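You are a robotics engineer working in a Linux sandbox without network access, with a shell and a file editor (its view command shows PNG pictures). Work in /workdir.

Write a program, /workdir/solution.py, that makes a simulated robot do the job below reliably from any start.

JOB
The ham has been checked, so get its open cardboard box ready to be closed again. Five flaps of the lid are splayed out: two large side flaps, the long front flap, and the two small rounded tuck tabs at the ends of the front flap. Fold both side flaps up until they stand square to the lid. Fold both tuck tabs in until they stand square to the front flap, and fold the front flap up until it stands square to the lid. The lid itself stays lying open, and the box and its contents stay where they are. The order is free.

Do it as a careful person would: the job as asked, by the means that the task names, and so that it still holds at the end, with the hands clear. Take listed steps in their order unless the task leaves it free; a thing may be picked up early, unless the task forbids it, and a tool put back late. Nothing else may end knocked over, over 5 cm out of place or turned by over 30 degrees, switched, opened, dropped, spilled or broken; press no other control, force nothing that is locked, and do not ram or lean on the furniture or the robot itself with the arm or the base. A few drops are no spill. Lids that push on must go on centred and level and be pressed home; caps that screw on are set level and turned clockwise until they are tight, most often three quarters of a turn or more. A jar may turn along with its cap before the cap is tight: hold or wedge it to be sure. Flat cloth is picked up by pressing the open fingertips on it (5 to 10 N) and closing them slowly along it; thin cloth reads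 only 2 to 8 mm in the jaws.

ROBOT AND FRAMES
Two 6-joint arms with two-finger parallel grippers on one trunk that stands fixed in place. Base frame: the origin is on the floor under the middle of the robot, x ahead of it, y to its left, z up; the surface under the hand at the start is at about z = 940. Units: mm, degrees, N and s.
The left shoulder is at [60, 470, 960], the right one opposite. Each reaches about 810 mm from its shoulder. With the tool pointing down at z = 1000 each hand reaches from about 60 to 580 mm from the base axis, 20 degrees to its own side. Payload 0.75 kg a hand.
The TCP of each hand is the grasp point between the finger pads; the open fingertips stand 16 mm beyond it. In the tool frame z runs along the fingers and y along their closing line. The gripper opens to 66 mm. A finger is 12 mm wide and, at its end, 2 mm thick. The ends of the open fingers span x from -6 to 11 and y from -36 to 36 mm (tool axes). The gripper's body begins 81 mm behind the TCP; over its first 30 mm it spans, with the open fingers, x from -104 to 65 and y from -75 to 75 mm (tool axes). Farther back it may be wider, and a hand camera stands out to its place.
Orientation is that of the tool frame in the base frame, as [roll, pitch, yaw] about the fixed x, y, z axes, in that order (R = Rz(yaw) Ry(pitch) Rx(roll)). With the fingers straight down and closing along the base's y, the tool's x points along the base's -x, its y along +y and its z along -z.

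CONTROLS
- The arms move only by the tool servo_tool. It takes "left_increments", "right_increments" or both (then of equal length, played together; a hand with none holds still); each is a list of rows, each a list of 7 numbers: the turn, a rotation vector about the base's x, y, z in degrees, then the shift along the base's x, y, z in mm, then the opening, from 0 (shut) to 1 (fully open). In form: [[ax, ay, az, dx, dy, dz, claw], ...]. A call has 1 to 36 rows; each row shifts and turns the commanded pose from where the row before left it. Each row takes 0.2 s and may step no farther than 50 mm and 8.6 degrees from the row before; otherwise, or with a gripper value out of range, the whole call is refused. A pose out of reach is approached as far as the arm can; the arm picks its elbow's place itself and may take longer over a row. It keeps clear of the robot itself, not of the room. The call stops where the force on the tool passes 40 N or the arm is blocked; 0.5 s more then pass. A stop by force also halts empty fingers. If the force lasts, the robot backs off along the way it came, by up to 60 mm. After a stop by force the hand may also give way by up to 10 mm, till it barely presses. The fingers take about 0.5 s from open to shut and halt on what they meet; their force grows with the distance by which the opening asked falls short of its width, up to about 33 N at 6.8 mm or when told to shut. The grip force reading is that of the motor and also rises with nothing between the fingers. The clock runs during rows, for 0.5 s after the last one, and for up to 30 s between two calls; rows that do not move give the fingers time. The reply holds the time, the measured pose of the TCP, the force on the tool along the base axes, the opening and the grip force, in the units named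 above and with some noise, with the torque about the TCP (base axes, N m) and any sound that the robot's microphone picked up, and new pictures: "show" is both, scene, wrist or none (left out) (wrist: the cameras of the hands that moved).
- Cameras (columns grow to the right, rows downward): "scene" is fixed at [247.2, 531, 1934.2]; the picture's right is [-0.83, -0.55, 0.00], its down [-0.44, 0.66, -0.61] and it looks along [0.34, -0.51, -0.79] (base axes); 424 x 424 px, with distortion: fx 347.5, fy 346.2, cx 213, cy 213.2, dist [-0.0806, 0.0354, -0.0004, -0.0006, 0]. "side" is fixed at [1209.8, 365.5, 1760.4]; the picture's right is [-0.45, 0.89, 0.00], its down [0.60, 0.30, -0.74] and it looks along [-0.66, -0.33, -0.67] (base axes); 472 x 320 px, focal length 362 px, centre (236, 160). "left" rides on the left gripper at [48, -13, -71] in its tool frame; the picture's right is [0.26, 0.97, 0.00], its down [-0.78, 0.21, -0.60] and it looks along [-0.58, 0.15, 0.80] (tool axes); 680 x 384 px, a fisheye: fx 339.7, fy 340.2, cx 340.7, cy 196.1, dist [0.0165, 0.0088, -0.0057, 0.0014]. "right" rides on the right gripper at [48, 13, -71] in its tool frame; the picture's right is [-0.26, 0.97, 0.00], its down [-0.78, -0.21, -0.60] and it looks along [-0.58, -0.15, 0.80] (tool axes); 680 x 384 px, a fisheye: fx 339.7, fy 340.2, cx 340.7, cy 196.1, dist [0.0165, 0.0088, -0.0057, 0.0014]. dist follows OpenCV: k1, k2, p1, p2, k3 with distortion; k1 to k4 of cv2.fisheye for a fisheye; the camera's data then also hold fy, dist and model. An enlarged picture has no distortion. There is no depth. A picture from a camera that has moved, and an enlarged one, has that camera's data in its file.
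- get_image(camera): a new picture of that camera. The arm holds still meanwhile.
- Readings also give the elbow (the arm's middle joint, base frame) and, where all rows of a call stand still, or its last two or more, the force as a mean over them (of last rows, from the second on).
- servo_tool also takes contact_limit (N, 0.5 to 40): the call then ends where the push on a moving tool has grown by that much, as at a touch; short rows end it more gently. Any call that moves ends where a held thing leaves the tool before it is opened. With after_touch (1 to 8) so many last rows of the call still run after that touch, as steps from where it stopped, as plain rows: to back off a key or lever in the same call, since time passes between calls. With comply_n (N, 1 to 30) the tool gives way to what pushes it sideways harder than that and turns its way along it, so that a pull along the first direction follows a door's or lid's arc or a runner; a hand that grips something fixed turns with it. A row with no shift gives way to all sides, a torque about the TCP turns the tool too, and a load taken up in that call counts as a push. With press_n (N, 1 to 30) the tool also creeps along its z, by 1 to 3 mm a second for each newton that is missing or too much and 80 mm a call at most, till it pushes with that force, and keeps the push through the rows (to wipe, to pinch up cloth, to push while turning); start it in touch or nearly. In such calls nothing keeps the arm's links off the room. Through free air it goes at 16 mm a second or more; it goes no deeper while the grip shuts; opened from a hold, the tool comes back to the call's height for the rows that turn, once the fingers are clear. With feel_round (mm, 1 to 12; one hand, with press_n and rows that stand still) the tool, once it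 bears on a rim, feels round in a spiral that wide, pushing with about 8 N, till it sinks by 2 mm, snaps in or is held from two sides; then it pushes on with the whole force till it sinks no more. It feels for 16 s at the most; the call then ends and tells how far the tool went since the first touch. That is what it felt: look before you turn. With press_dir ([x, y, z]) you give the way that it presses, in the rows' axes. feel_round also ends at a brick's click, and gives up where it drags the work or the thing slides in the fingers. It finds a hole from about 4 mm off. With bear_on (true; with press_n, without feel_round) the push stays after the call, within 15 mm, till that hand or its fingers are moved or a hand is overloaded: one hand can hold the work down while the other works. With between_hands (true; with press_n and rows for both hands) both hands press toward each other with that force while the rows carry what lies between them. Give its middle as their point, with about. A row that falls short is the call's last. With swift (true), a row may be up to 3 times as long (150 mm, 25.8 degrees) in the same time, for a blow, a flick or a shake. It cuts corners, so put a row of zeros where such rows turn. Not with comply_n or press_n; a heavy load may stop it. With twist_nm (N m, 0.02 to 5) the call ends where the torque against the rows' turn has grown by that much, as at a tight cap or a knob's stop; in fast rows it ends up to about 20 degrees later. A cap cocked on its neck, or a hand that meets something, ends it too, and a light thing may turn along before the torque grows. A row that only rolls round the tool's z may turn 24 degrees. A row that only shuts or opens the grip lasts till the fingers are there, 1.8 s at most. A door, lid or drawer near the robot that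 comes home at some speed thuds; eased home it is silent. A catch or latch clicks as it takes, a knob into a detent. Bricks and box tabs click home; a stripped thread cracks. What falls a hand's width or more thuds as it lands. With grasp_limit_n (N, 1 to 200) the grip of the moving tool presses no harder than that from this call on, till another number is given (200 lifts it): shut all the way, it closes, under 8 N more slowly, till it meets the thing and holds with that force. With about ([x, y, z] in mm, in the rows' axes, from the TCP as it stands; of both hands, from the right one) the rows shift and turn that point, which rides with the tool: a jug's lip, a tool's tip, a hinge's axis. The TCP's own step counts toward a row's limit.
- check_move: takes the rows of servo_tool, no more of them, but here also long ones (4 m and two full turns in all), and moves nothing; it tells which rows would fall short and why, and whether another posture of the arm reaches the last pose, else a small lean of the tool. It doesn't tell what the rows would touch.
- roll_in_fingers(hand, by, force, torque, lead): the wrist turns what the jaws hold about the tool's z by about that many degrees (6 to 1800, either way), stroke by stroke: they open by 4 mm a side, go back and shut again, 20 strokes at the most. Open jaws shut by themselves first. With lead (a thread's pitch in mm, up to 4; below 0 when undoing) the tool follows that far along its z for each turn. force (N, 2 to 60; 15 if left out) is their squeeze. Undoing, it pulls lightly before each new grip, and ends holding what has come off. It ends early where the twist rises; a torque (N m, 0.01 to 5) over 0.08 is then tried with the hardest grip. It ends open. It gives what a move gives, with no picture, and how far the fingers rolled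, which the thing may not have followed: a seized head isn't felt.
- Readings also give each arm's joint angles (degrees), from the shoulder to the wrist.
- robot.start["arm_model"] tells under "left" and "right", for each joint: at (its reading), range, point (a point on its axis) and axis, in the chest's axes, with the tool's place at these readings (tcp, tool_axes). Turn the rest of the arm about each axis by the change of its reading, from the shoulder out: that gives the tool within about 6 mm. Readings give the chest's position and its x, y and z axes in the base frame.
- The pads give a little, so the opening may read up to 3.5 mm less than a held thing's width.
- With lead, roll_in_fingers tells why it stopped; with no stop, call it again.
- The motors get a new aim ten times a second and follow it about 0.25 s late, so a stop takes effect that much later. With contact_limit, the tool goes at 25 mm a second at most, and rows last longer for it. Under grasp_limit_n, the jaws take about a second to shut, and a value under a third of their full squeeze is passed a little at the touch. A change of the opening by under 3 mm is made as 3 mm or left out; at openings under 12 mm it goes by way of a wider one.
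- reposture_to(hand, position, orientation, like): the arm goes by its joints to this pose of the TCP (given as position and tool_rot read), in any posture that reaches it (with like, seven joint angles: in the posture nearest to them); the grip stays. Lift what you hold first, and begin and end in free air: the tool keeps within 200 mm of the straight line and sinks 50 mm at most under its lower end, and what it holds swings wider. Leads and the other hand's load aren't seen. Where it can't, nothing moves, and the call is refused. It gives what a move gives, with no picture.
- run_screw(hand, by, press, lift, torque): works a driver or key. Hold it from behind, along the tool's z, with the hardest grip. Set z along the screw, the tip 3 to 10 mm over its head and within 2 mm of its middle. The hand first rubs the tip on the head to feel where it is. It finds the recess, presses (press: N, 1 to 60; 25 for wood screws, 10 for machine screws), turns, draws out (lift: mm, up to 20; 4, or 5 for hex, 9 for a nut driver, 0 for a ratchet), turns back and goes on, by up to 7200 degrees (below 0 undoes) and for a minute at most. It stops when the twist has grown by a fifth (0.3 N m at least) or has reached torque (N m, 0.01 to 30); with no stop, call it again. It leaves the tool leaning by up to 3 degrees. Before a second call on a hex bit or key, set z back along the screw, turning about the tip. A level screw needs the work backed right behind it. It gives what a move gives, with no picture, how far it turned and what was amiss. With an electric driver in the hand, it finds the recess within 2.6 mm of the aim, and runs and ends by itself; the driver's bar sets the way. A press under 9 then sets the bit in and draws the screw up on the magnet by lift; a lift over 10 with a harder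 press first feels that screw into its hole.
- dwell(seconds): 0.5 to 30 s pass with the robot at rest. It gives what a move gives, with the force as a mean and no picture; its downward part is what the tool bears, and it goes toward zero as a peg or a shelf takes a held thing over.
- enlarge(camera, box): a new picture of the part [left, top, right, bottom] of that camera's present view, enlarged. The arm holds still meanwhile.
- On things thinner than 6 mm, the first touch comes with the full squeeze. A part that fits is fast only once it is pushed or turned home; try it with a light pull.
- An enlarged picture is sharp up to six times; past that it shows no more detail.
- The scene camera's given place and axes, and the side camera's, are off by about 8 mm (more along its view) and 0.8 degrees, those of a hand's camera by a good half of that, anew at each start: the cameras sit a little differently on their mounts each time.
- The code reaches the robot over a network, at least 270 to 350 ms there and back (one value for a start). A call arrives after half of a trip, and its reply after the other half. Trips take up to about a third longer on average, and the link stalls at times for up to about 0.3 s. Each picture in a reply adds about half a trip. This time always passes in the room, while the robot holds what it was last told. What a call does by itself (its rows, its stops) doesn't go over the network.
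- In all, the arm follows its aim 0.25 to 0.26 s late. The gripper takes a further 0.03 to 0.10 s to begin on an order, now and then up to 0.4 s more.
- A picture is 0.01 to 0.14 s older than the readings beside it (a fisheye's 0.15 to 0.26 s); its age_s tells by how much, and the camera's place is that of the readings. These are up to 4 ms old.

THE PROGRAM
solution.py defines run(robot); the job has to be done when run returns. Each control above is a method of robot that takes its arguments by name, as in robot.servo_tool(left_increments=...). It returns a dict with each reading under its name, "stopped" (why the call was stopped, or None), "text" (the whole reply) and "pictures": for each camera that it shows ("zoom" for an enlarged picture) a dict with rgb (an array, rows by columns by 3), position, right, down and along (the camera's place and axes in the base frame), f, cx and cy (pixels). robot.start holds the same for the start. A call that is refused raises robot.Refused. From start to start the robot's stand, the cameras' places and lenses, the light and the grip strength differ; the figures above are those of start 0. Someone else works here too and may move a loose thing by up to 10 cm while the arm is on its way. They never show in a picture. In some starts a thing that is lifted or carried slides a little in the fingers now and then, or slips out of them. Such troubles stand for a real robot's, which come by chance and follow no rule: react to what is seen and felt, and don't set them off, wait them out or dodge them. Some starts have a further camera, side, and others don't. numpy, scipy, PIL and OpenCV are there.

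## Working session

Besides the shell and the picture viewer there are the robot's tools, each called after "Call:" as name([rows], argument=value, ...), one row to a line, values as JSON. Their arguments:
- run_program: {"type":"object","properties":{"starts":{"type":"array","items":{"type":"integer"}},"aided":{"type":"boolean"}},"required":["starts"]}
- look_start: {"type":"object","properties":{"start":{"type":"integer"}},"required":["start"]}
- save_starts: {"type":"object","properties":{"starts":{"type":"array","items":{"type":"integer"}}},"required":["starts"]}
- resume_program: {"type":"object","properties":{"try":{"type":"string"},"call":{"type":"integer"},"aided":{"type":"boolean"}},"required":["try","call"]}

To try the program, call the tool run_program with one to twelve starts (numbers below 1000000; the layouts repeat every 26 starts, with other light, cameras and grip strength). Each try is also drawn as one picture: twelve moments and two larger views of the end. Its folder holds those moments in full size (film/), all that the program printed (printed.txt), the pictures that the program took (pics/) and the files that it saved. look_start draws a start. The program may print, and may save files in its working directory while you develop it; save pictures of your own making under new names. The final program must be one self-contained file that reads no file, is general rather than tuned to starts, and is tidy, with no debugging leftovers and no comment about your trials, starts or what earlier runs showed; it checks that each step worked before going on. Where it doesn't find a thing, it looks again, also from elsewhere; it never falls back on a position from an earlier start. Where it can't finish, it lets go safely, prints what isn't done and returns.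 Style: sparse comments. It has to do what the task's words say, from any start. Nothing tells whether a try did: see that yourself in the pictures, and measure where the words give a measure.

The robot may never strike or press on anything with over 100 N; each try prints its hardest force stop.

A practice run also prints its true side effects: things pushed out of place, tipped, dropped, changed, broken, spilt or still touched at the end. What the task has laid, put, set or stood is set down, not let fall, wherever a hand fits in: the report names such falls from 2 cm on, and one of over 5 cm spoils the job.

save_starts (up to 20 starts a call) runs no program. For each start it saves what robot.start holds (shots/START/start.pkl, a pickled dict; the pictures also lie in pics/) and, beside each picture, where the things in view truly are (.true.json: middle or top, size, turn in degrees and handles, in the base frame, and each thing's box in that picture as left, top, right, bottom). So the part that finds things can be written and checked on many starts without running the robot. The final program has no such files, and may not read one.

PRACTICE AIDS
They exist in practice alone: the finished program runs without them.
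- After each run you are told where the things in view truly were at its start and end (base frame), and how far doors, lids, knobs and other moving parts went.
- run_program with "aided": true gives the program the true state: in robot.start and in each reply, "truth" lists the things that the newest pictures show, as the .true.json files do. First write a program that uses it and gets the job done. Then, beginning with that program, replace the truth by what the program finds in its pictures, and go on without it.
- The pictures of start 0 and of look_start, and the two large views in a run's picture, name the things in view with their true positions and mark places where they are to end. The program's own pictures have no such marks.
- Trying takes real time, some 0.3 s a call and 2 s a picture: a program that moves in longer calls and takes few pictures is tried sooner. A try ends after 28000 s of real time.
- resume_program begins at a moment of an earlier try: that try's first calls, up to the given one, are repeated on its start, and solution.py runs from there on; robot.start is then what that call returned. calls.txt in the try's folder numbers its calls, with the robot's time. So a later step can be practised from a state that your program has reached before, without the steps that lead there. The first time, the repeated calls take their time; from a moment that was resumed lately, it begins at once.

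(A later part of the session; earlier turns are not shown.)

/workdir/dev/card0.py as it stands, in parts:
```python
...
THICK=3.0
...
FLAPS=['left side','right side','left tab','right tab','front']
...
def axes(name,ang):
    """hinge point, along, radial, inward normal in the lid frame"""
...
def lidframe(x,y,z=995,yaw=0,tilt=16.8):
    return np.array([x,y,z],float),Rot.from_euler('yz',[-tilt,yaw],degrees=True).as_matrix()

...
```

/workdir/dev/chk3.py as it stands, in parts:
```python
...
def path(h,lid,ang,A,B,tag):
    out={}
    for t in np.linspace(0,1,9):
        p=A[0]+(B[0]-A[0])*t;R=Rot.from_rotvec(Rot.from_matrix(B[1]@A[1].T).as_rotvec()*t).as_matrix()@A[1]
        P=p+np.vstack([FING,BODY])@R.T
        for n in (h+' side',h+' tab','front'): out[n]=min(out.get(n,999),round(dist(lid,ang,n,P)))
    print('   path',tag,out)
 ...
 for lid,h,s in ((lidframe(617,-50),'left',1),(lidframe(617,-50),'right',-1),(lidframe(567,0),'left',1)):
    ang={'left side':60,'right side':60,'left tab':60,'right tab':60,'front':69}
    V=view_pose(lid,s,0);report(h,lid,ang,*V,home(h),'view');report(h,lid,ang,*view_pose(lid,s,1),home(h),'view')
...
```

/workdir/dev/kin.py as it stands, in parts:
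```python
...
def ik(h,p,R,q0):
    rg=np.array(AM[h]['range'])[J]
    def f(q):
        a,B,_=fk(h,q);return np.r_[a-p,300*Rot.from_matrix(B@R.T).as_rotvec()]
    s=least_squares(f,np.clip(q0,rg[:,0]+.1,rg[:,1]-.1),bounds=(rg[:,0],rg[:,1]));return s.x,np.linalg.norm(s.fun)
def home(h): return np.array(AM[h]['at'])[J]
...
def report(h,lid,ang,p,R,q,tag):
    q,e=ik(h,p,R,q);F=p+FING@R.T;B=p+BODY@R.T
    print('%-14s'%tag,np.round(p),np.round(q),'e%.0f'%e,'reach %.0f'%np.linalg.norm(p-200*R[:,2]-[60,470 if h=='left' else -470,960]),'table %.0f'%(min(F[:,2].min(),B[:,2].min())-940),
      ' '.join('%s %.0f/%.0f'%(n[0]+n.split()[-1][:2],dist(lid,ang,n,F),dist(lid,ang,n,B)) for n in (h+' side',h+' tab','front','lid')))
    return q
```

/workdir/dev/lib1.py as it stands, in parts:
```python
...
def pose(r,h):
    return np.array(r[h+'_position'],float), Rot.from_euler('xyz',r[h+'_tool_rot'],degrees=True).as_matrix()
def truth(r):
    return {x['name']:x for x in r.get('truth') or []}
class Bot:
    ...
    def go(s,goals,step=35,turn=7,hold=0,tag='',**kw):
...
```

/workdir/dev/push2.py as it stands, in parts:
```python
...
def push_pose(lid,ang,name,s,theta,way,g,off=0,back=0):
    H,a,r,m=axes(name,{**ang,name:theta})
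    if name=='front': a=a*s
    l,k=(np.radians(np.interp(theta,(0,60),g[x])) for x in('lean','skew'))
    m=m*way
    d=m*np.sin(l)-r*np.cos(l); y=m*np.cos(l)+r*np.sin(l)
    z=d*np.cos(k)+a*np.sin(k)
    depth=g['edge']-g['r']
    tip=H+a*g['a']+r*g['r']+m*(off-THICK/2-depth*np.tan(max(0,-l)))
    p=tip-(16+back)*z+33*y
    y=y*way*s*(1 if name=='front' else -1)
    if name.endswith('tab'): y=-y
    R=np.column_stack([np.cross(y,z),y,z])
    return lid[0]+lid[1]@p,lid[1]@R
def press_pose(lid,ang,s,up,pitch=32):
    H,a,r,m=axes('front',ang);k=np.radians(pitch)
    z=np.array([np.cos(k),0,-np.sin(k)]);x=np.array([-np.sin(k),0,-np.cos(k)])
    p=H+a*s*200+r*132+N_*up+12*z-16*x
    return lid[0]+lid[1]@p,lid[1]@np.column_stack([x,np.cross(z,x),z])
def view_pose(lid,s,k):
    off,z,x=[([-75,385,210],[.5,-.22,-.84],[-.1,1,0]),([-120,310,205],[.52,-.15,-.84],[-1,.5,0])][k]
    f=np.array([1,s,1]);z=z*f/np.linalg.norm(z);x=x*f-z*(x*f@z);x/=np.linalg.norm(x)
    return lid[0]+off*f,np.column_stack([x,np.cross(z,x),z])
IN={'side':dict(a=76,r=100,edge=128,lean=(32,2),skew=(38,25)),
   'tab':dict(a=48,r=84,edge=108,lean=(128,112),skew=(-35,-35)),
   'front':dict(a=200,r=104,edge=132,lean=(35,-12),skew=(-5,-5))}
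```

```bash
cd /workdir/dev; python3 - <<'E'
import re
s=open('push2.py').read()
s=s.replace("    depth=g['edge']-g['r']\n","    if g.get('rolled'): y=d*np.sin(k)-a*np.cos(k)\n    depth=g['edge']-g['r']\n")
s=s.replace("    if name.endswith('tab'): y=-y\n","    y=y*g.get('flip',1)\n")
open('push2.py','w').write(s)
E
cat > chk4.py <<'E'
from chk3 import *
for g in [dict(a=52,r=84,edge=108,lean=(125,75),skew=(-40,-40),rolled=1,flip=f) for f in (1,-1)]+[dict(a=52,r=84,edge=108,lean=(125,85),skew=(-50,-50),rolled=1,flip=f) for f in (1,)]:
 print(g)
 for lid,h,s in ((lidframe(617,-50),'left',1),(lidframe(617,-50),'right',-1),(lidframe(567,0),'left',1)):
    ang={'left side':0,'right side':0,'left tab':60,'right tab':60,'front':0}
    V=view_pose(lid,s,0);name=h+' tab'
    for t in (60,0):
            ang[name]=t
            A=push_pose(lid,ang,name,s,t,1,g,-22,65);B=push_pose(lid,ang,name,s,t,1,g,-22,0)
            path(h,lid,ang,V,A,'to pre');q=ik(h,*V,home(h))[0]
            q=report(h,lid,ang,*A,q,name+' pre');q=report(h,lid,ang,*push_pose(lid,ang,name,s,t,1,g),q,'%d'%t)
E
python3 chk4.py
```

```text
{'a': 52, 'r': 84, 'edge': 108, 'lean': (125, 75), 'skew': (-40, -40), 'rolled': 1, 'flip': 1}
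   path to pre {'left side': 112, 'left tab': 60, 'front': 94}
left tab pre   [ 559.  404. 1060.] [  -4.    3.  101.   57.   40. -175.] e35 reach 408 table 80 lsi 135/186 lta 70/139 ffr 116/153 lli 150/227
60             [ 623.  358. 1035.] [   2.   16.   89.   58.   35. -175.] e24 reach 454 table 56 lsi 79/109 lta 0/57 ffr 74/87 lli 94/151
   path to pre {'left side': 70, 'left tab': 59, 'front': 73}
left tab pre   [ 629.  352. 1081.] [  -0.   19.   77.   54.   49. -175.] e13 reach 498 table 101 lsi 71/117 lta 59/101 ffr 74/100 lli 109/175
0              [ 668.  289. 1049.] [   7.   28.   71.   56.   42. -175.] e2 reach 525 table 70 lsi 8/37 lta 0/30 ffr 41/38 lli 42/98
   path to pre {'right side': 112, 'right tab': 60, 'front': 94}
right tab pre  [ 559. -504. 1060.] [ -17.    8.   92.   54.   55. -175.] e57 reach 430 table 80 rsi 135/186 rta 70/139 ffr 116/153 lli 150/227
60             [ 623. -458. 1035.] [ -10.   19.   83.   55.   48. -175.] e43 reach 464 table 56 rsi 79/109 rta 0/57 ffr 74/87 lli 94/151
   path to pre {'right side': 70, 'right tab': 59, 'front': 73}
right tab pre  [ 629. -452. 1081.] [ -12.   23.   68.   53.   63. -175.] e32 reach 510 table 101 rsi 71/117 rta 59/101 ffr 74/100 lli 109/175
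0              [ 668. -389. 1049.] [  -4.   30.   65.   54.   54. -175.] e22 reach 524 table 70 rsi 8/37 rta 0/30 ffr 41/38 lli 42/98
   path to pre {'left side': 112, 'left tab': 60, 'front': 94}
left tab pre   [ 509.  454. 1060.] [ -11.   -5.  108.   55.   47. -175.] e53 reach 374 table 80 lsi 135/186 lta 70/139 ffr 116/153 lli 150/227
60             [ 573.  408. 1035.] [  -4.    7.   99.   56.   39. -175.] e44 reach 410 table 56 lsi 79/109 lta 0/57 ffr 74/87 lli 94/151
   path to pre {'left side': 70, 'left tab': 59, 'front': 73}
left tab pre   [ 579.  402. 1081.] [  -6.   10.   87.   53.   54. -175.] e36 reach 457 table 101 lsi 71/117 lta 59/101 ffr 74/100 lli 109/175
0              [ 618.  339. 1049.] [   2.   19.   82.   54.   45. -175.] e26 reach 475 table 70 lsi 8/37 lta 0/30 ffr 41/38 lli 42/98
{'a': 52, 'r': 84, 'edge': 108, 'lean': (125, 75), 'skew': (-40, -40), 'rolled': 1, 'flip': -1}
   path to pre {'left side': 114, 'left tab': 64, 'front': 80}
left tab pre   [ 559.  404. 1060.] [ -7.   4. 107.  71.  41. -13.] e0 reach 408 table 80 lsi 135/186 lta 70/139 ffr 116/153 lli 150/215
60             [ 623.  358. 1035.] [  1.  16.  94.  71.  34. -10.] e0 reach 454 table 56 lsi 79/109 lta 0/57 ffr 74/87 lli 94/134
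   path to pre {'left side': 63, 'left tab': 48, 'front': 49}
left tab pre   [ 629.  352. 1081.] [-1. 18. 81. 59. 48. -1.] e0 reach 498 table 101 lsi 71/117 lta 59/93 ffr 74/92 lli 109/162
0              [ 668.  289. 1049.] [ 6. 28. 71. 56. 42.  4.] e0 reach 525 table 70 lsi 8/37 lta 0/23 ffr 41/23 lli 42/89
   path to pre {'right side': 114, 'right tab': 64, 'front': 80}
right tab pre  [ 559. -504. 1060.] [-22.   8. 101.  69.  55. -18.] e0 reach 430 table 80 rsi 135/186 rta 70/139 ffr 116/153 lli 150/216
60             [ 623. -458. 1035.] [-13.  18.  91.  70.  47. -15.] e0 reach 464 table 56 rsi 79/109 rta 0/57 ffr 74/87 lli 94/135
   path to pre {'right side': 63, 'right tab': 48, 'front': 49}
right tab pre  [ 629. -452. 1081.] [-14.  21.  77.  61.  60.  -7.] e0 reach 510 table 101 rsi 71/117 rta 59/101 ffr 74/100 lli 109/160
0              [ 668. -389. 1049.] [-5. 28. 72. 60. 52. -4.] e0 reach 524 table 70 rsi 8/37 rta 0/30 ffr 41/39 lli 42/81
   path to pre {'left side': 114, 'left tab': 64, 'front': 80}
left tab pre   [ 509.  454. 1060.] [-17.  -3. 115.  72.  49. -19.] e0 reach 374 table 80 lsi 135/186 lta 70/139 ffr 116/153 lli 150/215
60             [ 573.  408. 1035.] [ -7.   8. 106.  75.  40. -19.] e0 reach 410 table 56 lsi 79/109 lta 0/57 ffr 74/87 lli 94/134
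   path to pre {'left side': 63, 'left tab': 48, 'front': 49}
left tab pre   [ 579.  402. 1081.] [ -8.  10.  93.  63.  53. -10.] e0 reach 457 table 101 lsi 71/117 lta 59/93 ffr 74/92 lli 109/162
0              [ 618.  339. 1049.] [ 1. 18. 88. 64. 44. -8.] e0 reach 475 table 70 lsi 8/37 lta 0/23 ffr 41/23 lli 42/89
{'a': 52, 'r': 84, 'edge': 108, 'lean': (125, 85), 'skew': (-50, -50), 'rolled': 1, 'flip': 1}
   path to pre {'left side': 109, 'left tab': 56, 'front': 90}
left tab pre   [ 550.  389. 1072.] [   1.   -1.  105.   43.   31. -156.] e0 reach 414 table 93 lsi 124/163 lta 64/122 ffr 104/131 lli 146/221
60             [ 616.  354. 1040.] [   6.   13.   93.   40.   27. -151.] e0 reach 457 table 61 lsi 77/91 lta 0/43 ffr 64/71 lli 94/147
   path to pre {'left side': 64, 'left tab': 52, 'front': 68}
left tab pre   [ 628.  347. 1095.] [   2.   19.   72.   39.   53. -162.] e0 reach 523 table 117 lsi 64/105 lta 52/96 ffr 68/95 lli 116/185
0              [ 665.  291. 1055.] [   9.   29.   64.   36.   47. -157.] e0 reach 543 table 76 lsi 8/27 lta 0/25 ffr 40/27 lli 50/109
   path to pre {'right side': 109, 'right tab': 56, 'front': 90}
right tab pre  [ 550. -489. 1072.] [ -15.    1.  102.   52.   44. -173.] e0 reach 424 table 93 rsi 124/163 rta 64/122 ffr 104/131 lli 146/221
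60             [ 616. -454. 1040.] [  -8.   13.   93.   51.   37. -169.] e0 reach 459 table 61 rsi 77/91 rta 0/43 ffr 64/71 lli 94/147
   path to pre {'right side': 64, 'right tab': 52, 'front': 68}
right tab pre  [ 628. -447. 1095.] [ -10.   20.   69.   45.   62. -172.] e0 reach 529 table 117 rsi 64/105 rta 52/96 ffr 68/95 lli 116/185
0              [ 665. -391. 1055.] [  -3.   28.   66.   43.   54. -169.] e0 reach 538 table 76 rsi 8/27 rta 0/25 ffr 40/27 lli 50/109
   path to pre {'left side': 109, 'left tab': 56, 'front': 90}
left tab pre   [ 500.  439. 1072.] [  -8.  -10.  115.   50.   38. -168.] e0 reach 375 table 93 lsi 124/163 lta 64/122 ffr 104/131 lli 146/221
60             [ 566.  404. 1040.] [  -1.    4.  106.   51.   30. -166.] e0 reach 410 table 61 lsi 77/91 lta 0/43 ffr 64/71 lli 94/147
   path to pre {'left side': 64, 'left tab': 52, 'front': 68}
left tab pre   [ 578.  397. 1095.] [  -5.    9.   86.   45.   54. -172.] e0 reach 481 table 117 lsi 64/105 lta 52/96 ffr 68/95 lli 116/185
0              [ 615.  341. 1055.] [   3.   17.   82.   44.   46. -169.] e0 reach 493 table 76 lsi 8/27 lta 0/25 ffr 40/27 lli 50/109
```

```bash
cd /workdir/dev; python3 - <<'E'
s=open('push2.py').read()
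s=s.replace("'tab':dict(a=48,r=84,edge=108,lean=(128,112),skew=(-35,-35))","'tab':dict(a=52,r=84,edge=108,lean=(115,78),skew=(-38,-38),rolled=1,flip=-1)")
open('push2.py','w').write(s)
E
cat > e7.py <<'E'
SG={'left':1,'right':-1}
KEY={'near side flap':'left side','far side flap':'right side','near tuck tab':'left tab','far tuck tab':'right tab','front flap':'front'}
DATA=True
def true_ang(r,ang):
    T=truth(r)
    for k,n in KEY.items():
        if k in T: ang[n]=T[k]['now'] if n!='front' else 90-T[k]['now']
    if 'box lid' in T: ang['lid']=T['box lid']['now']
    return ang
def proj(c,P):
    q=(P-c['position'])@np.column_stack([c['right'],c['down'],c['along']])
    return np.c_[c['f']*q[:,0]/q[:,2]+c['cx'],c['f']*q[:,1]/q[:,2]+c['cy']]
def run(robot):
    b=Bot(robot); T=truth(robot.start)
    O=np.array([T['near tuck tab']['pivot'][0],(T['near tuck tab']['pivot'][1]+T['far tuck tab']['pivot'][1])/2,T['near tuck tab']['pivot'][2]])
    lid=list(lidframe(*O)); rest=tuple(lid); ang=true_ang(robot.start,{'lid':196.8}); looks=[]
    hinge=lid[0]+lid[1][:,0]*312.3
    def setlid():
        R=lidframe(*O,tilt=ang['lid']-180)[1];lid[:]=hinge-R[:,0]*312.3,R
    def view(h,k): return view_pose((lid[0],None),SG[h],k)
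    def peek(tag):
        true_ang(robot.get_image(camera='scene'),ang);print(tag,{k:round(v,1) for k,v in ang.items()})
    def look():
        L={'pics':[]}
        for k in ((1,0) if DATA else (0,)):
            r=b.go({h:[view(h,k)] for h in SG},hold=1,tag='view')
            for h in (SG if DATA else ()):
                x=robot.get_image(camera=h); L['pics'].append((h+str(k),x['pictures'][h],{a:v for a,v in r.items() if a not in('pictures','text')}));true_ang(x,ang)
        rd={a:v for a,v in r.items() if a not in('pictures','text')}
        for cam in (('scene','side') if DATA else ()):
            if cam not in robot.start['pictures']: continue
            c=robot.start['pictures'][cam];Hh,W=c['rgb'].shape[:2]
            for h,s in SG.items():
                P=np.array([(u,s*v,n) for u in(-130,320) for v in(180,420) for n in(0,135)])@lid[1].T+lid[0]
                uv=proj(c,P);box=[max(0,uv[:,0].min()),max(0,uv[:,1].min()),min(W,uv[:,0].max()),min(Hh,uv[:,1].max())]
                x=robot.enlarge(camera=cam,box=[int(v) for v in box]);L['pics'].append((cam+'_'+h,x['pictures']['zoom'],rd));true_ang(x,ang)
        if not DATA: peek('')
        setlid();L['ang']=dict(ang);L['lid']=tuple(lid);looks.append(L);print('LOOK',{k:round(v,1) for k,v in ang.items()})
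    def reach(rd,h,name,theta):
        p,R=pose(rd,h);H,a,r,m=axes(name,{**ang,name:theta})
        tips=np.array([(x,y,16) for x in(-6,6) for y in(-33,33)])@R.T+p
        d=((tips-lid[0])@lid[1]-H);o=np.argsort(d@m);k=o[3] if name.endswith('tab') else o[1]
        return d[k]@m+THICK/2,d[k]@r
    off={n:0. for n in FLAPS}
    def push(h,n,t1,step=15):
        def P(t,o=0,l=0): return push_pose(lid,ang,n,SG[h],t,1,IN[n.split()[-1]],off[n]+o,l)
        t0=ang[n]
        b.go({h:[P(t0,-22,70)]},tag='pre')
        b.go({h:[P(t0,-22,60)]},tag='pre')
        b.go({h:[P(t0,-22,0)]},step=20,tag='in')
        ts=t0+10
        for fr in (0.5,1):
            te=t0+10+(t1+4-t0-10)*fr
            b.go({h:[P(t) for t in np.linspace(ts,te,4)[1:]]},step=step,tag='arc');ts=te
        m=lid[1]@axes(n,{**ang,n:t1})[3]
        for i in range(6):
            gap=off[n]-reach(b.last,h,n,t1)[0]
            if gap<.6:break
            p,R=pose(b.last,h);b.go({h:[(p+m*gap*.9,R)]},step=3,hold=1,tag='creep %.1f'%gap)
        end=b.last;p,R=pose(b.last,h)
        b.go({h:[(p-m*18,R),(p-m*18-R[:,2]*70,R),view(h,0)]},step=25,tag='out')
        return end
    def rnd(jobs):
        ends={n:push(h,n,t) for h,n,t in jobs}
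        look()
        for h,n,t in jobs:
            o,r=reach(ends[n],h,n,ang[n]);print('RESULT',n,'goal',t,'got',round(ang[n],1),'off',round(off[n],1),'->',round(o,1),'r',round(r),'lid',ang['lid']);off[n]=o
    def press(h):
        s=SG[h]
        b.go({h:[press_pose(lid,ang,s,50)]},tag='pre');b.go({h:[press_pose(lid,ang,s,25)]},tag='pre')
        goal=press_pose(rest,ang,s,0);N=rest[1][:,2]
        b.go({h:[press_pose(lid,ang,s,0),press_pose(rest,ang,s,6)]},step=8,tag='press')
        for i in range(5):
            p,R=pose(b.last,h);gap=(p-goal[0])@N
            if gap<1:break
            b.go({h:[(p-N*gap*.9,R)]},step=3,hold=1,tag='creep %.1f'%gap)
        peek('pressed');p,R=pose(b.last,h)
        b.go({h:[(p+N*45,R),view(h,0)]},step=25,tag='out');look()
    look()
    for t in (15,0): rnd([(h,h+' side',t) for h in SG])
    h='left' if O[1]>-10 else 'right'
    for t in (35,12): rnd([(h,'front',t)])
    press(h)
    rnd([(h,'front',0)])
    for t in (15,0): rnd([(h,h+' tab',t) for h in SG])
    pickle.dump({'start':robot.start,'looks':looks},open('data.pkl','wb'))
E
cat > mk.sh <<'E'
cd /workdir; cat dev/lib1.py dev/card0.py > solution.py; sed 1d dev/push2.py >> solution.py; cat dev/$1 >> solution.py
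E
sh mk.sh e7.py
```

```text
(no output)
```

Call:
run_program(starts=[0,7], aided=true)

```text
start 0: the program ran to its end; ended at 292 s after 181 calls; force stops 0; side effects: none; picture: runs/012_start0/film.png
truly, at the start (base frame, mm): near side flap middle [762.0, 353.0, 1071.0], turned to 60.1 degrees (shut 0.0, open 80.0); far side flap middle [762.0, -353.0, 1071.0], turned to 60.1 degrees (shut 0.0, open 80.0); near tuck tab middle [561.0, 353.0, 1023.0], turned to 60.0 degrees (shut 0.0, open 80.0); far tuck tab middle [561.0, -353.0, 1023.0], turned to 60.0 degrees (shut 0.0, open 80.0); front flap middle [552.0, 0.0, 999.0], turned to 20.8 degrees (shut 90.0, open 21.0)
truly, at the end (base frame, mm): near side flap middle [754.0, 298.0, 1104.0], turned to -0.9 degrees (shut 0.0, open 80.0); far side flap middle [754.0, -299.0, 1104.0], turned to -0.2 degrees (shut 0.0, open 80.0); near tuck tab middle [647.0, 309.0, 1071.0], turned to -2.0 degrees (shut 0.0, open 80.0); far tuck tab middle [647.0, -310.0, 1071.0], turned to -0.6 degrees (shut 0.0, open 80.0); front flap middle [598.0, 0.0, 1064.0], turned to 89.9 degrees (shut 90.0, open 21.0)
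truly, parts that move: near side flap turns from 0 (shut) to 80 (open) degrees: 60.1 at the start, -0.9 to 60.1 on the way, -0.9 at the end; far side flap turns from 0 (shut) to 80 (open) degrees: 60.1 at the start, -0.2 to 60.2 on the way, -0.2 at the end; near tuck tab turns from 0 (shut) to 80 (open) degrees: 60 at the start, -2 to 60.3 on the way, -2 at the end; far tuck tab turns from 0 (shut) to 80 (open) degrees: 60 at the start, -0.6 to 60.3 on the way, -0.6 at the end; front flap turns from 90 (shut) to 21 (open) degrees: 20.8 at the start, 20.8 to 89.9 on the way, 89.9 at the end; box lid turns from 0 (shut) to 197 (open) degrees: 196.8 at the start, 187.6 to 196.8 on the way, 195.7 at the end
540.  386. 1211.] err [-8.3  2.2  8.7] [-1.9  0.4 -0.7] F [-20.0, 0.6, -18.6] 
   view right t 244.1 [ 540. -384. 1211.] err [-8.  -2.1  8.4] [1.8 0.7 0.4] F [-18.0, -0.2, -17.3] 
LOOK {'lid': 195.7, 'left side': -0.9, 'right side': -0.2, 'left tab': 10.3, 'right tab': 9.8, 'front': 0.1}
RESULT left tab goal 15 got 10.3 off 0.0 -> -6.4 r 79 lid 195.7
RESULT right tab goal 15 got 9.8 off 0.0 -> -6.5 r 78 lid 195.7
   pre left t 251.9 [ 627.  433. 1086.] err [-0.5  0.1  4.4] [ 1.5  0.6 -0.4] F [2.5, 1.4, 6.2] 
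   pre left t 253.0 [ 633.  426. 1081.] err [-0.   3.  -0.3] [-0.4  0.1  0.7] F [3.9, 2.0, 6.7] 
   in left t 254.7 [ 665.  384. 1052.] err [-2.5 -0.7 -6.2] [-0.4  0.8  0. ] F [-22.2, -1.3, -3.6] 
   arc left t 256.4 [ 667.  365. 1053.] err [ 1.3  1.1 -1.5] [ 0.2 -0.2  0.2] F [-24.8, -1.6, -5.7] 
   arc left t 257.8 [ 672.  354. 1054.] err [0.3 0.8 0.6] [-0.1 -0.   0.5] F [-25.6, -0.6, -5.0] 
EXTRA ['heard: thud']
   creep 4.0 left t 259.3 [ 672.  351. 1054.] err [ 0.  -1.4  0. ] [ 0.   0.1 -0.4] F [-19.8, 0.4, -3.2] 
   out left t 264.6 [ 540.  386. 1211.] err [ 11.5  -2.2 -10.1] [ 0.1  2.9 -0.6] F [16.1, -0.7, 8.2] 
   pre right t 269.0 [ 628. -431. 1086.] err [-2.7  1.7  2.2] [-1.7  0.4  0.1] F [3.5, -1.0, 6.6] 
   pre right t 270.1 [ 633. -424. 1081.] err [-1.2 -3.3 -3.7] [ 0.5  0.9 -0.4] F [-12.1, 1.7, -1.2] 
   in right t 271.8 [ 665. -383. 1052.] err [-1.2  2.6 -1.4] [0.  0.1 0.1] F [-20.1, 0.3, -3.2] 
   arc right t 273.3 [ 667. -364. 1053.] err [ 2.  -2.3 -0.6] [ 0.2 -0.5 -0.6] F [-21.2, 1.6, -4.2] 
   arc right t 274.7 [ 671. -353. 1054.] err [-0.2 -1.5  0.1] [-0.1  0.2 -0.1] F [-22.7, 1.3, -4.2] 
EXTRA ['heard: thud']
   creep 4.6 right t 276.2 [ 671. -351. 1054.] err [ 0.5  1.  -0.1] [0.1 0.  0.5] F [-22.8, 0.0, -4.3] 
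   out right t 281.4 [ 540. -384. 1211.] err [ 8.2  3.5 -7.8] [0.1 3.2 0.9] F [19.7, 1.0, 14.1] 
   view left t 284.4 [ 495.  310. 1206.] err [ 1.1 -2.2  1.6] [2.5 0.2 0.4] F [18.5, -6.3, 12.9] 
   view right t 284.4 [ 495. -310. 1206.] err [0.7 1.9 3.3] [-2.8  0.2 -0.6] F [17.5, 5.7, 11.1] 
   view left t 288.3 [ 540.  386. 1211.] err [-7.3  2.6  8.7] [-1.5  0.8 -0.4] F [-19.8, 1.1, -17.9] 
   view right t 288.3 [ 540. -384. 1211.] err [-7.4 -2.   8.5] [1.5 0.3 0.6] F [-19.0, -0.7, -16.8] 
LOOK {'lid': 195.7, 'left side': -0.9, 'right side': -0.2, 'left tab': -2.0, 'right tab': -0.6, 'front': 0.1}
RESULT left tab goal 0 got -2.0 off -6.4 -> -8.1 r 78 lid 195.7
RESULT right tab goal 0 got -0.6 off -6.5 -> -6.8 r 78 lid 195.7

start 7: the program ran to its end; ended at 287 s after 177 calls; force stops 0; side effects: none; picture: runs/012_start7/film.png
truly, at the start (base frame, mm): near side flap middle [762.0, 303.0, 1071.0], turned to 60.1 degrees (shut 0.0, open 80.0); far side flap middle [762.0, -403.0, 1071.0], turned to 60.1 degrees (shut 0.0, open 80.0); near tuck tab middle [561.0, 303.0, 1023.0], turned to 60.0 degrees (shut 0.0, open 80.0); far tuck tab middle [561.0, -403.0, 1023.0], turned to 60.0 degrees (shut 0.0, open 80.0); front flap middle [552.0, -50.0, 999.0], turned to 20.8 degrees (shut 90.0, open 21.0)
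truly, at the end (base frame, mm): near side flap middle [753.0, 250.0, 1099.0], turned to 0.8 degrees (shut 0.0, open 80.0); far side flap middle [753.0, -349.0, 1100.0], turned to 0.0 degrees (shut 0.0, open 80.0); near tuck tab middle [647.0, 260.0, 1063.0], turned to -0.1 degrees (shut 0.0, open 80.0); far tuck tab middle [647.0, -360.0, 1063.0], turned to -0.1 degrees (shut 0.0, open 80.0); front flap middle [599.0, -50.0, 1055.0], turned to 90.0 degrees (shut 90.0, open 21.0)
truly, parts that move: near side flap turns from 0 (shut) to 80 (open) degrees: 60.1 at the start, 0.8 to 60.1 on the way, 0.8 at the end; far side flap turns from 0 (shut) to 80 (open) degrees: 60.1 at the start, 0 to 60.2 on the way, 0 at the end; near tuck tab turns from 0 (shut) to 80 (open) degrees: 60 at the start, -0.1 to 60.3 on the way, -0.1 at the end; far tuck tab turns from 0 (shut) to 80 (open) degrees: 60 at the start, -0.1 to 60.3 on the way, -0.1 at the end; front flap turns from 90 (shut) to 21 (open) degrees: 20.8 at the start, 20.8 to 90 on the way, 90 at the end; box lid turns from 0 (shut) to 197 (open) degrees: 196.8 at the start, 188 to 198.1 on the way, 197.2 at the end
434. 1202.] err [-8.7 -2.5 11.4] [1.8 0.1 0.5] F [-17.8, 0.9, -15.3] 
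LOOK {'lid': 197.3, 'left side': 0.8, 'right side': 0.0, 'left tab': 12.0, 'right tab': 13.5, 'front': 0.0}
RESULT left tab goal 15 got 12.0 off 0.0 -> -4.2 r 79 lid 197.3
RESULT right tab goal 15 got 13.5 off 0.0 -> -2.0 r 78 lid 197.3
   pre left t 246.2 [ 626.  382. 1078.] err [-1.9 -1.   5.6] [ 1.6  0.1 -0.3] F [3.7, 0.5, 6.6] 
   pre left t 247.3 [ 631.  375. 1073.] err [ 0.1  3.3 -2.3] [-0.3  0.4  0.7] F [1.3, 0.3, 6.3] 
   in left t 249.0 [ 665.  334. 1045.] err [-2.8 -0.4 -6.8] [-0.3  1.  -0.1] F [-21.6, 0.5, -2.9] 
   arc left t 250.5 [ 668.  314. 1046.] err [ 2.6  0.7 -0.5] [ 0.  -0.3  0.7] F [-23.2, 1.2, -4.1] 
   arc left t 251.9 [ 673.  302. 1047.] err [ 0.1  0.6 -0.4] [-0.2 -0.2  0. ] F [-24.3, 1.2, -6.3] 
EXTRA ['heard: thud']
   creep 3.9 left t 253.4 [ 673.  299. 1047.] err [-0.7  0.3  0.5] [ 0.1  0.  -0.4] F [-16.4, 2.0, -3.0] 
   creep 0.6 left t 254.7 [ 672.  299. 1047.] err [ 0.5  0.1 -0.1] [-0.   0.1  0. ] F [-24.8, 3.1, -4.6] 
   out left t 259.8 [ 543.  336. 1202.] err [11.1 -2.8 -9.2] [ 0.3  3.  -0.8] F [25.6, -5.2, 18.9] 
   pre right t 264.3 [ 624. -481. 1077.] err [-2.6  3.4  1.5] [-1.4  0.6  0.3] F [1.8, -0.2, 5.5] 
   pre right t 265.4 [ 630. -474. 1072.] err [-0.8 -2.  -0.4] [ 0.2  0.2 -0.7] F [-2.4, -0.6, 5.1] 
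   in right t 267.1 [ 664. -433. 1044.] err [-2.1 -1.8 -3.7] [0.3 0.6 0. ] F [-20.9, 3.0, -2.0] 
   arc right t 268.9 [ 668. -412. 1046.] err [ 1.4 -1.1 -0.6] [ 0.  -0.1 -0.2] F [-20.6, 3.7, -3.0] 
   arc right t 270.4 [ 673. -399. 1047.] err [ 1.3 -0.1  0.3] [ 0.2 -0.2  0.1] F [-22.6, 3.2, -4.0] 
EXTRA ['heard: thud']
   creep 3.3 right t 271.7 [ 674. -396. 1047.] err [-0.5  0.7  0. ] [-0.   0.   0.4] F [-9.8, -0.6, -0.3] 
   out right t 276.8 [ 543. -434. 1202.] err [ 10.2   1.4 -13. ] [0.3 3.  0.6] F [21.2, -1.0, 12.6] 
   view left t 279.7 [ 498.  260. 1197.] err [-0.2 -2.2 -1.3] [2.7 1.  0.4] F [-4.9, 3.5, -11.4] 
   view right t 279.7 [ 498. -360. 1197.] err [-1.4  3.6  5.1] [-2.8  0.3 -0.6] F [18.0, 3.7, 11.0] 
   view left t 283.7 [ 543.  336. 1202.] err [-5.8  3.  12. ] [-2.3  0.6 -0.8] F [-20.4, 3.9, -20.0] 
   view right t 283.7 [ 543. -434. 1202.] err [-7.6 -1.2  9.3] [1.2 0.2 0.4] F [-16.1, 1.6, -13.7] 
LOOK {'lid': 197.2, 'left side': 0.8, 'right side': 0.0, 'left tab': -0.1, 'right tab': -0.1, 'front': 0.0}
RESULT left tab goal 0 got -0.1 off -4.2 -> -4.4 r 78 lid 197.2
RESULT right tab goal 0 got -0.1 off -2.0 -> -1.7 r 79 lid 197.2
```

```bash
cd /workdir; for r in 012_start0 012_start7; do grep -E "LOOK|RESULT|press|reach" runs/$r/printed.txt | cut -c1-200; echo; done; cat > tmp/m2.py <<'E'
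import pickle,cv2,numpy as np,sys
D=pickle.load(open(sys.argv[1]+'/data.pkl','rb'))
rows=[]
for k in map(int,sys.argv[2:]):
    L=D['looks'][k]
    rows.append(np.hstack([cv2.resize(c['rgb'][:,:,::-1],(476,269),interpolation=cv2.INTER_AREA) for n,c,_ in L['pics'][:4]]))
cv2.imwrite('tmp/b.png',np.vstack(rows))
E
python3 tmp/m2.py runs/012_start7 0 2 3 5 7 8
```

```text
LOOK {'lid': 196.8, 'left side': 60.1, 'right side': 60.1, 'left tab': 60.0, 'right tab': 60.0, 'front': 69.2}
LOOK {'lid': 195.5, 'left side': 14.0, 'right side': 14.2, 'left tab': 60.1, 'right tab': 60.1, 'front': 69.2}
RESULT left side goal 15 got 14.0 off 0.0 -> -3.5 r 91 lid 195.5
RESULT right side goal 15 got 14.2 off 0.0 -> -2.6 r 90 lid 195.5
LOOK {'lid': 195.5, 'left side': -0.9, 'right side': -0.2, 'left tab': 60.2, 'right tab': 60.2, 'front': 69.2}
RESULT left side goal 0 got -0.9 off -3.5 -> -5.1 r 89 lid 195.5
RESULT right side goal 0 got -0.2 off -2.6 -> -3.0 r 88 lid 195.5
LOOK {'lid': 188.5, 'left side': -0.9, 'right side': -0.2, 'left tab': 60.3, 'right tab': 60.3, 'front': 53.0}
RESULT front goal 35 got 53.0 off 0.0 -> -4.7 r 86 lid 188.5
LOOK {'lid': 187.6, 'left side': -0.9, 'right side': -0.2, 'left tab': 60.3, 'right tab': 60.3, 'front': 15.2}
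RESULT front goal 12 got 15.2 off -4.7 -> -0.6 r 99 lid 187.6
   press left t 157.0 [ 561.  200. 1125.] err [ 2.7  3.1 -2.2] [ 0.1 -0.   0.1] F [14.3, -11.0, 3.1] 
pressed {'lid': 195.6, 'left side': -0.9, 'right side': -0.2, 'left tab': 60.3, 'right tab': 60.3, 'front': 16.2}
LOOK {'lid': 195.6, 'left side': -0.9, 'right side': -0.2, 'left tab': 60.3, 'right tab': 60.3, 'front': 16.6}
LOOK {'lid': 195.7, 'left side': -0.9, 'right side': -0.2, 'left tab': 60.3, 'right tab': 60.3, 'front': 0.1}
RESULT front goal 0 got 0.1 off -0.6 -> 0.5 r 104 lid 195.7
LOOK {'lid': 195.7, 'left side': -0.9, 'right side': -0.2, 'left tab': 10.3, 'right tab': 9.8, 'front': 0.1}
RESULT left tab goal 15 got 10.3 off 0.0 -> -6.4 r 79 lid 195.7
RESULT right tab goal 15 got 9.8 off 0.0 -> -6.5 r 78 lid 195.7
LOOK {'lid': 195.7, 'left side': -0.9, 'right side': -0.2, 'left tab': -2.0, 'right tab': -0.6, 'front': 0.1}
RESULT left tab goal 0 got -2.0 off -6.4 -> -8.1 r 78 lid 195.7
RESULT right tab goal 0 got -0.6 off -6.5 -> -6.8 r 78 lid 195.7

LOOK {'lid': 196.8, 'left side': 60.1, 'right side': 60.1, 'left tab': 60.0, 'right tab': 60.0, 'front': 69.2}
LOOK {'lid': 195.8, 'left side': 14.9, 'right side': 15.5, 'left tab': 60.1, 'right tab': 60.1, 'front': 69.2}
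RESULT left side goal 15 got 14.9 off 0.0 -> -1.1 r 92 lid 195.8
RESULT right side goal 15 got 15.5 off 0.0 -> -0.4 r 92 lid 195.8
LOOK {'lid': 195.9, 'left side': 0.8, 'right side': 0.0, 'left tab': 60.2, 'right tab': 60.2, 'front': 69.2}
RESULT left side goal 0 got 0.8 off -1.1 -> -0.2 r 99 lid 195.9
RESULT right side goal 0 got 0.0 off -0.4 -> -0.3 r 82 lid 195.9
LOOK {'lid': 189.0, 'left side': 0.8, 'right side': 0.0, 'left tab': 60.2, 'right tab': 60.2, 'front': 55.4}
RESULT front goal 35 got 55.4 off 0.0 -> -0.5 r 87 lid 189.0
LOOK {'lid': 188.0, 'left side': 0.8, 'right side': 0.0, 'left tab': 60.3, 'right tab': 60.3, 'front': 13.6}
RESULT front goal 12 got 13.6 off -0.5 -> 0.1 r 98 lid 188.0
   press right t 154.3 [ 564. -250. 1127.] err [  7.   -2.1 -13.9] [-0.7  1.2 -0.6] F [12.5, 8.2, 1.5] 
pressed {'lid': 198.0, 'left side': 0.8, 'right side': 0.0, 'left tab': 60.3, 'right tab': 60.3, 'front': 14.4}
LOOK {'lid': 198.0, 'left side': 0.8, 'right side': 0.0, 'left tab': 60.3, 'right tab': 60.3, 'front': 15.0}
LOOK {'lid': 197.3, 'left side': 0.8, 'right side': 0.0, 'left tab': 60.3, 'right tab': 60.3, 'front': 0.0}
RESULT front goal 0 got 0.0 off 0.1 -> -0.6 r 101 lid 197.3
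LOOK {'lid': 197.3, 'left side': 0.8, 'right side': 0.0, 'left tab': 12.0, 'right tab': 13.5, 'front': 0.0}
RESULT left tab goal 15 got 12.0 off 0.0 -> -4.2 r 79 lid 197.3
RESULT right tab goal 15 got 13.5 off 0.0 -> -2.0 r 78 lid 197.3
LOOK {'lid': 197.2, 'left side': 0.8, 'right side': 0.0, 'left tab': -0.1, 'right tab': -0.1, 'front': 0.0}
RESULT left tab goal 0 got -0.1 off -4.2 -> -4.4 r 78 lid 197.2
RESULT right tab goal 0 got -0.1 off -2.0 -> -1.7 r 79 lid 197.2
```

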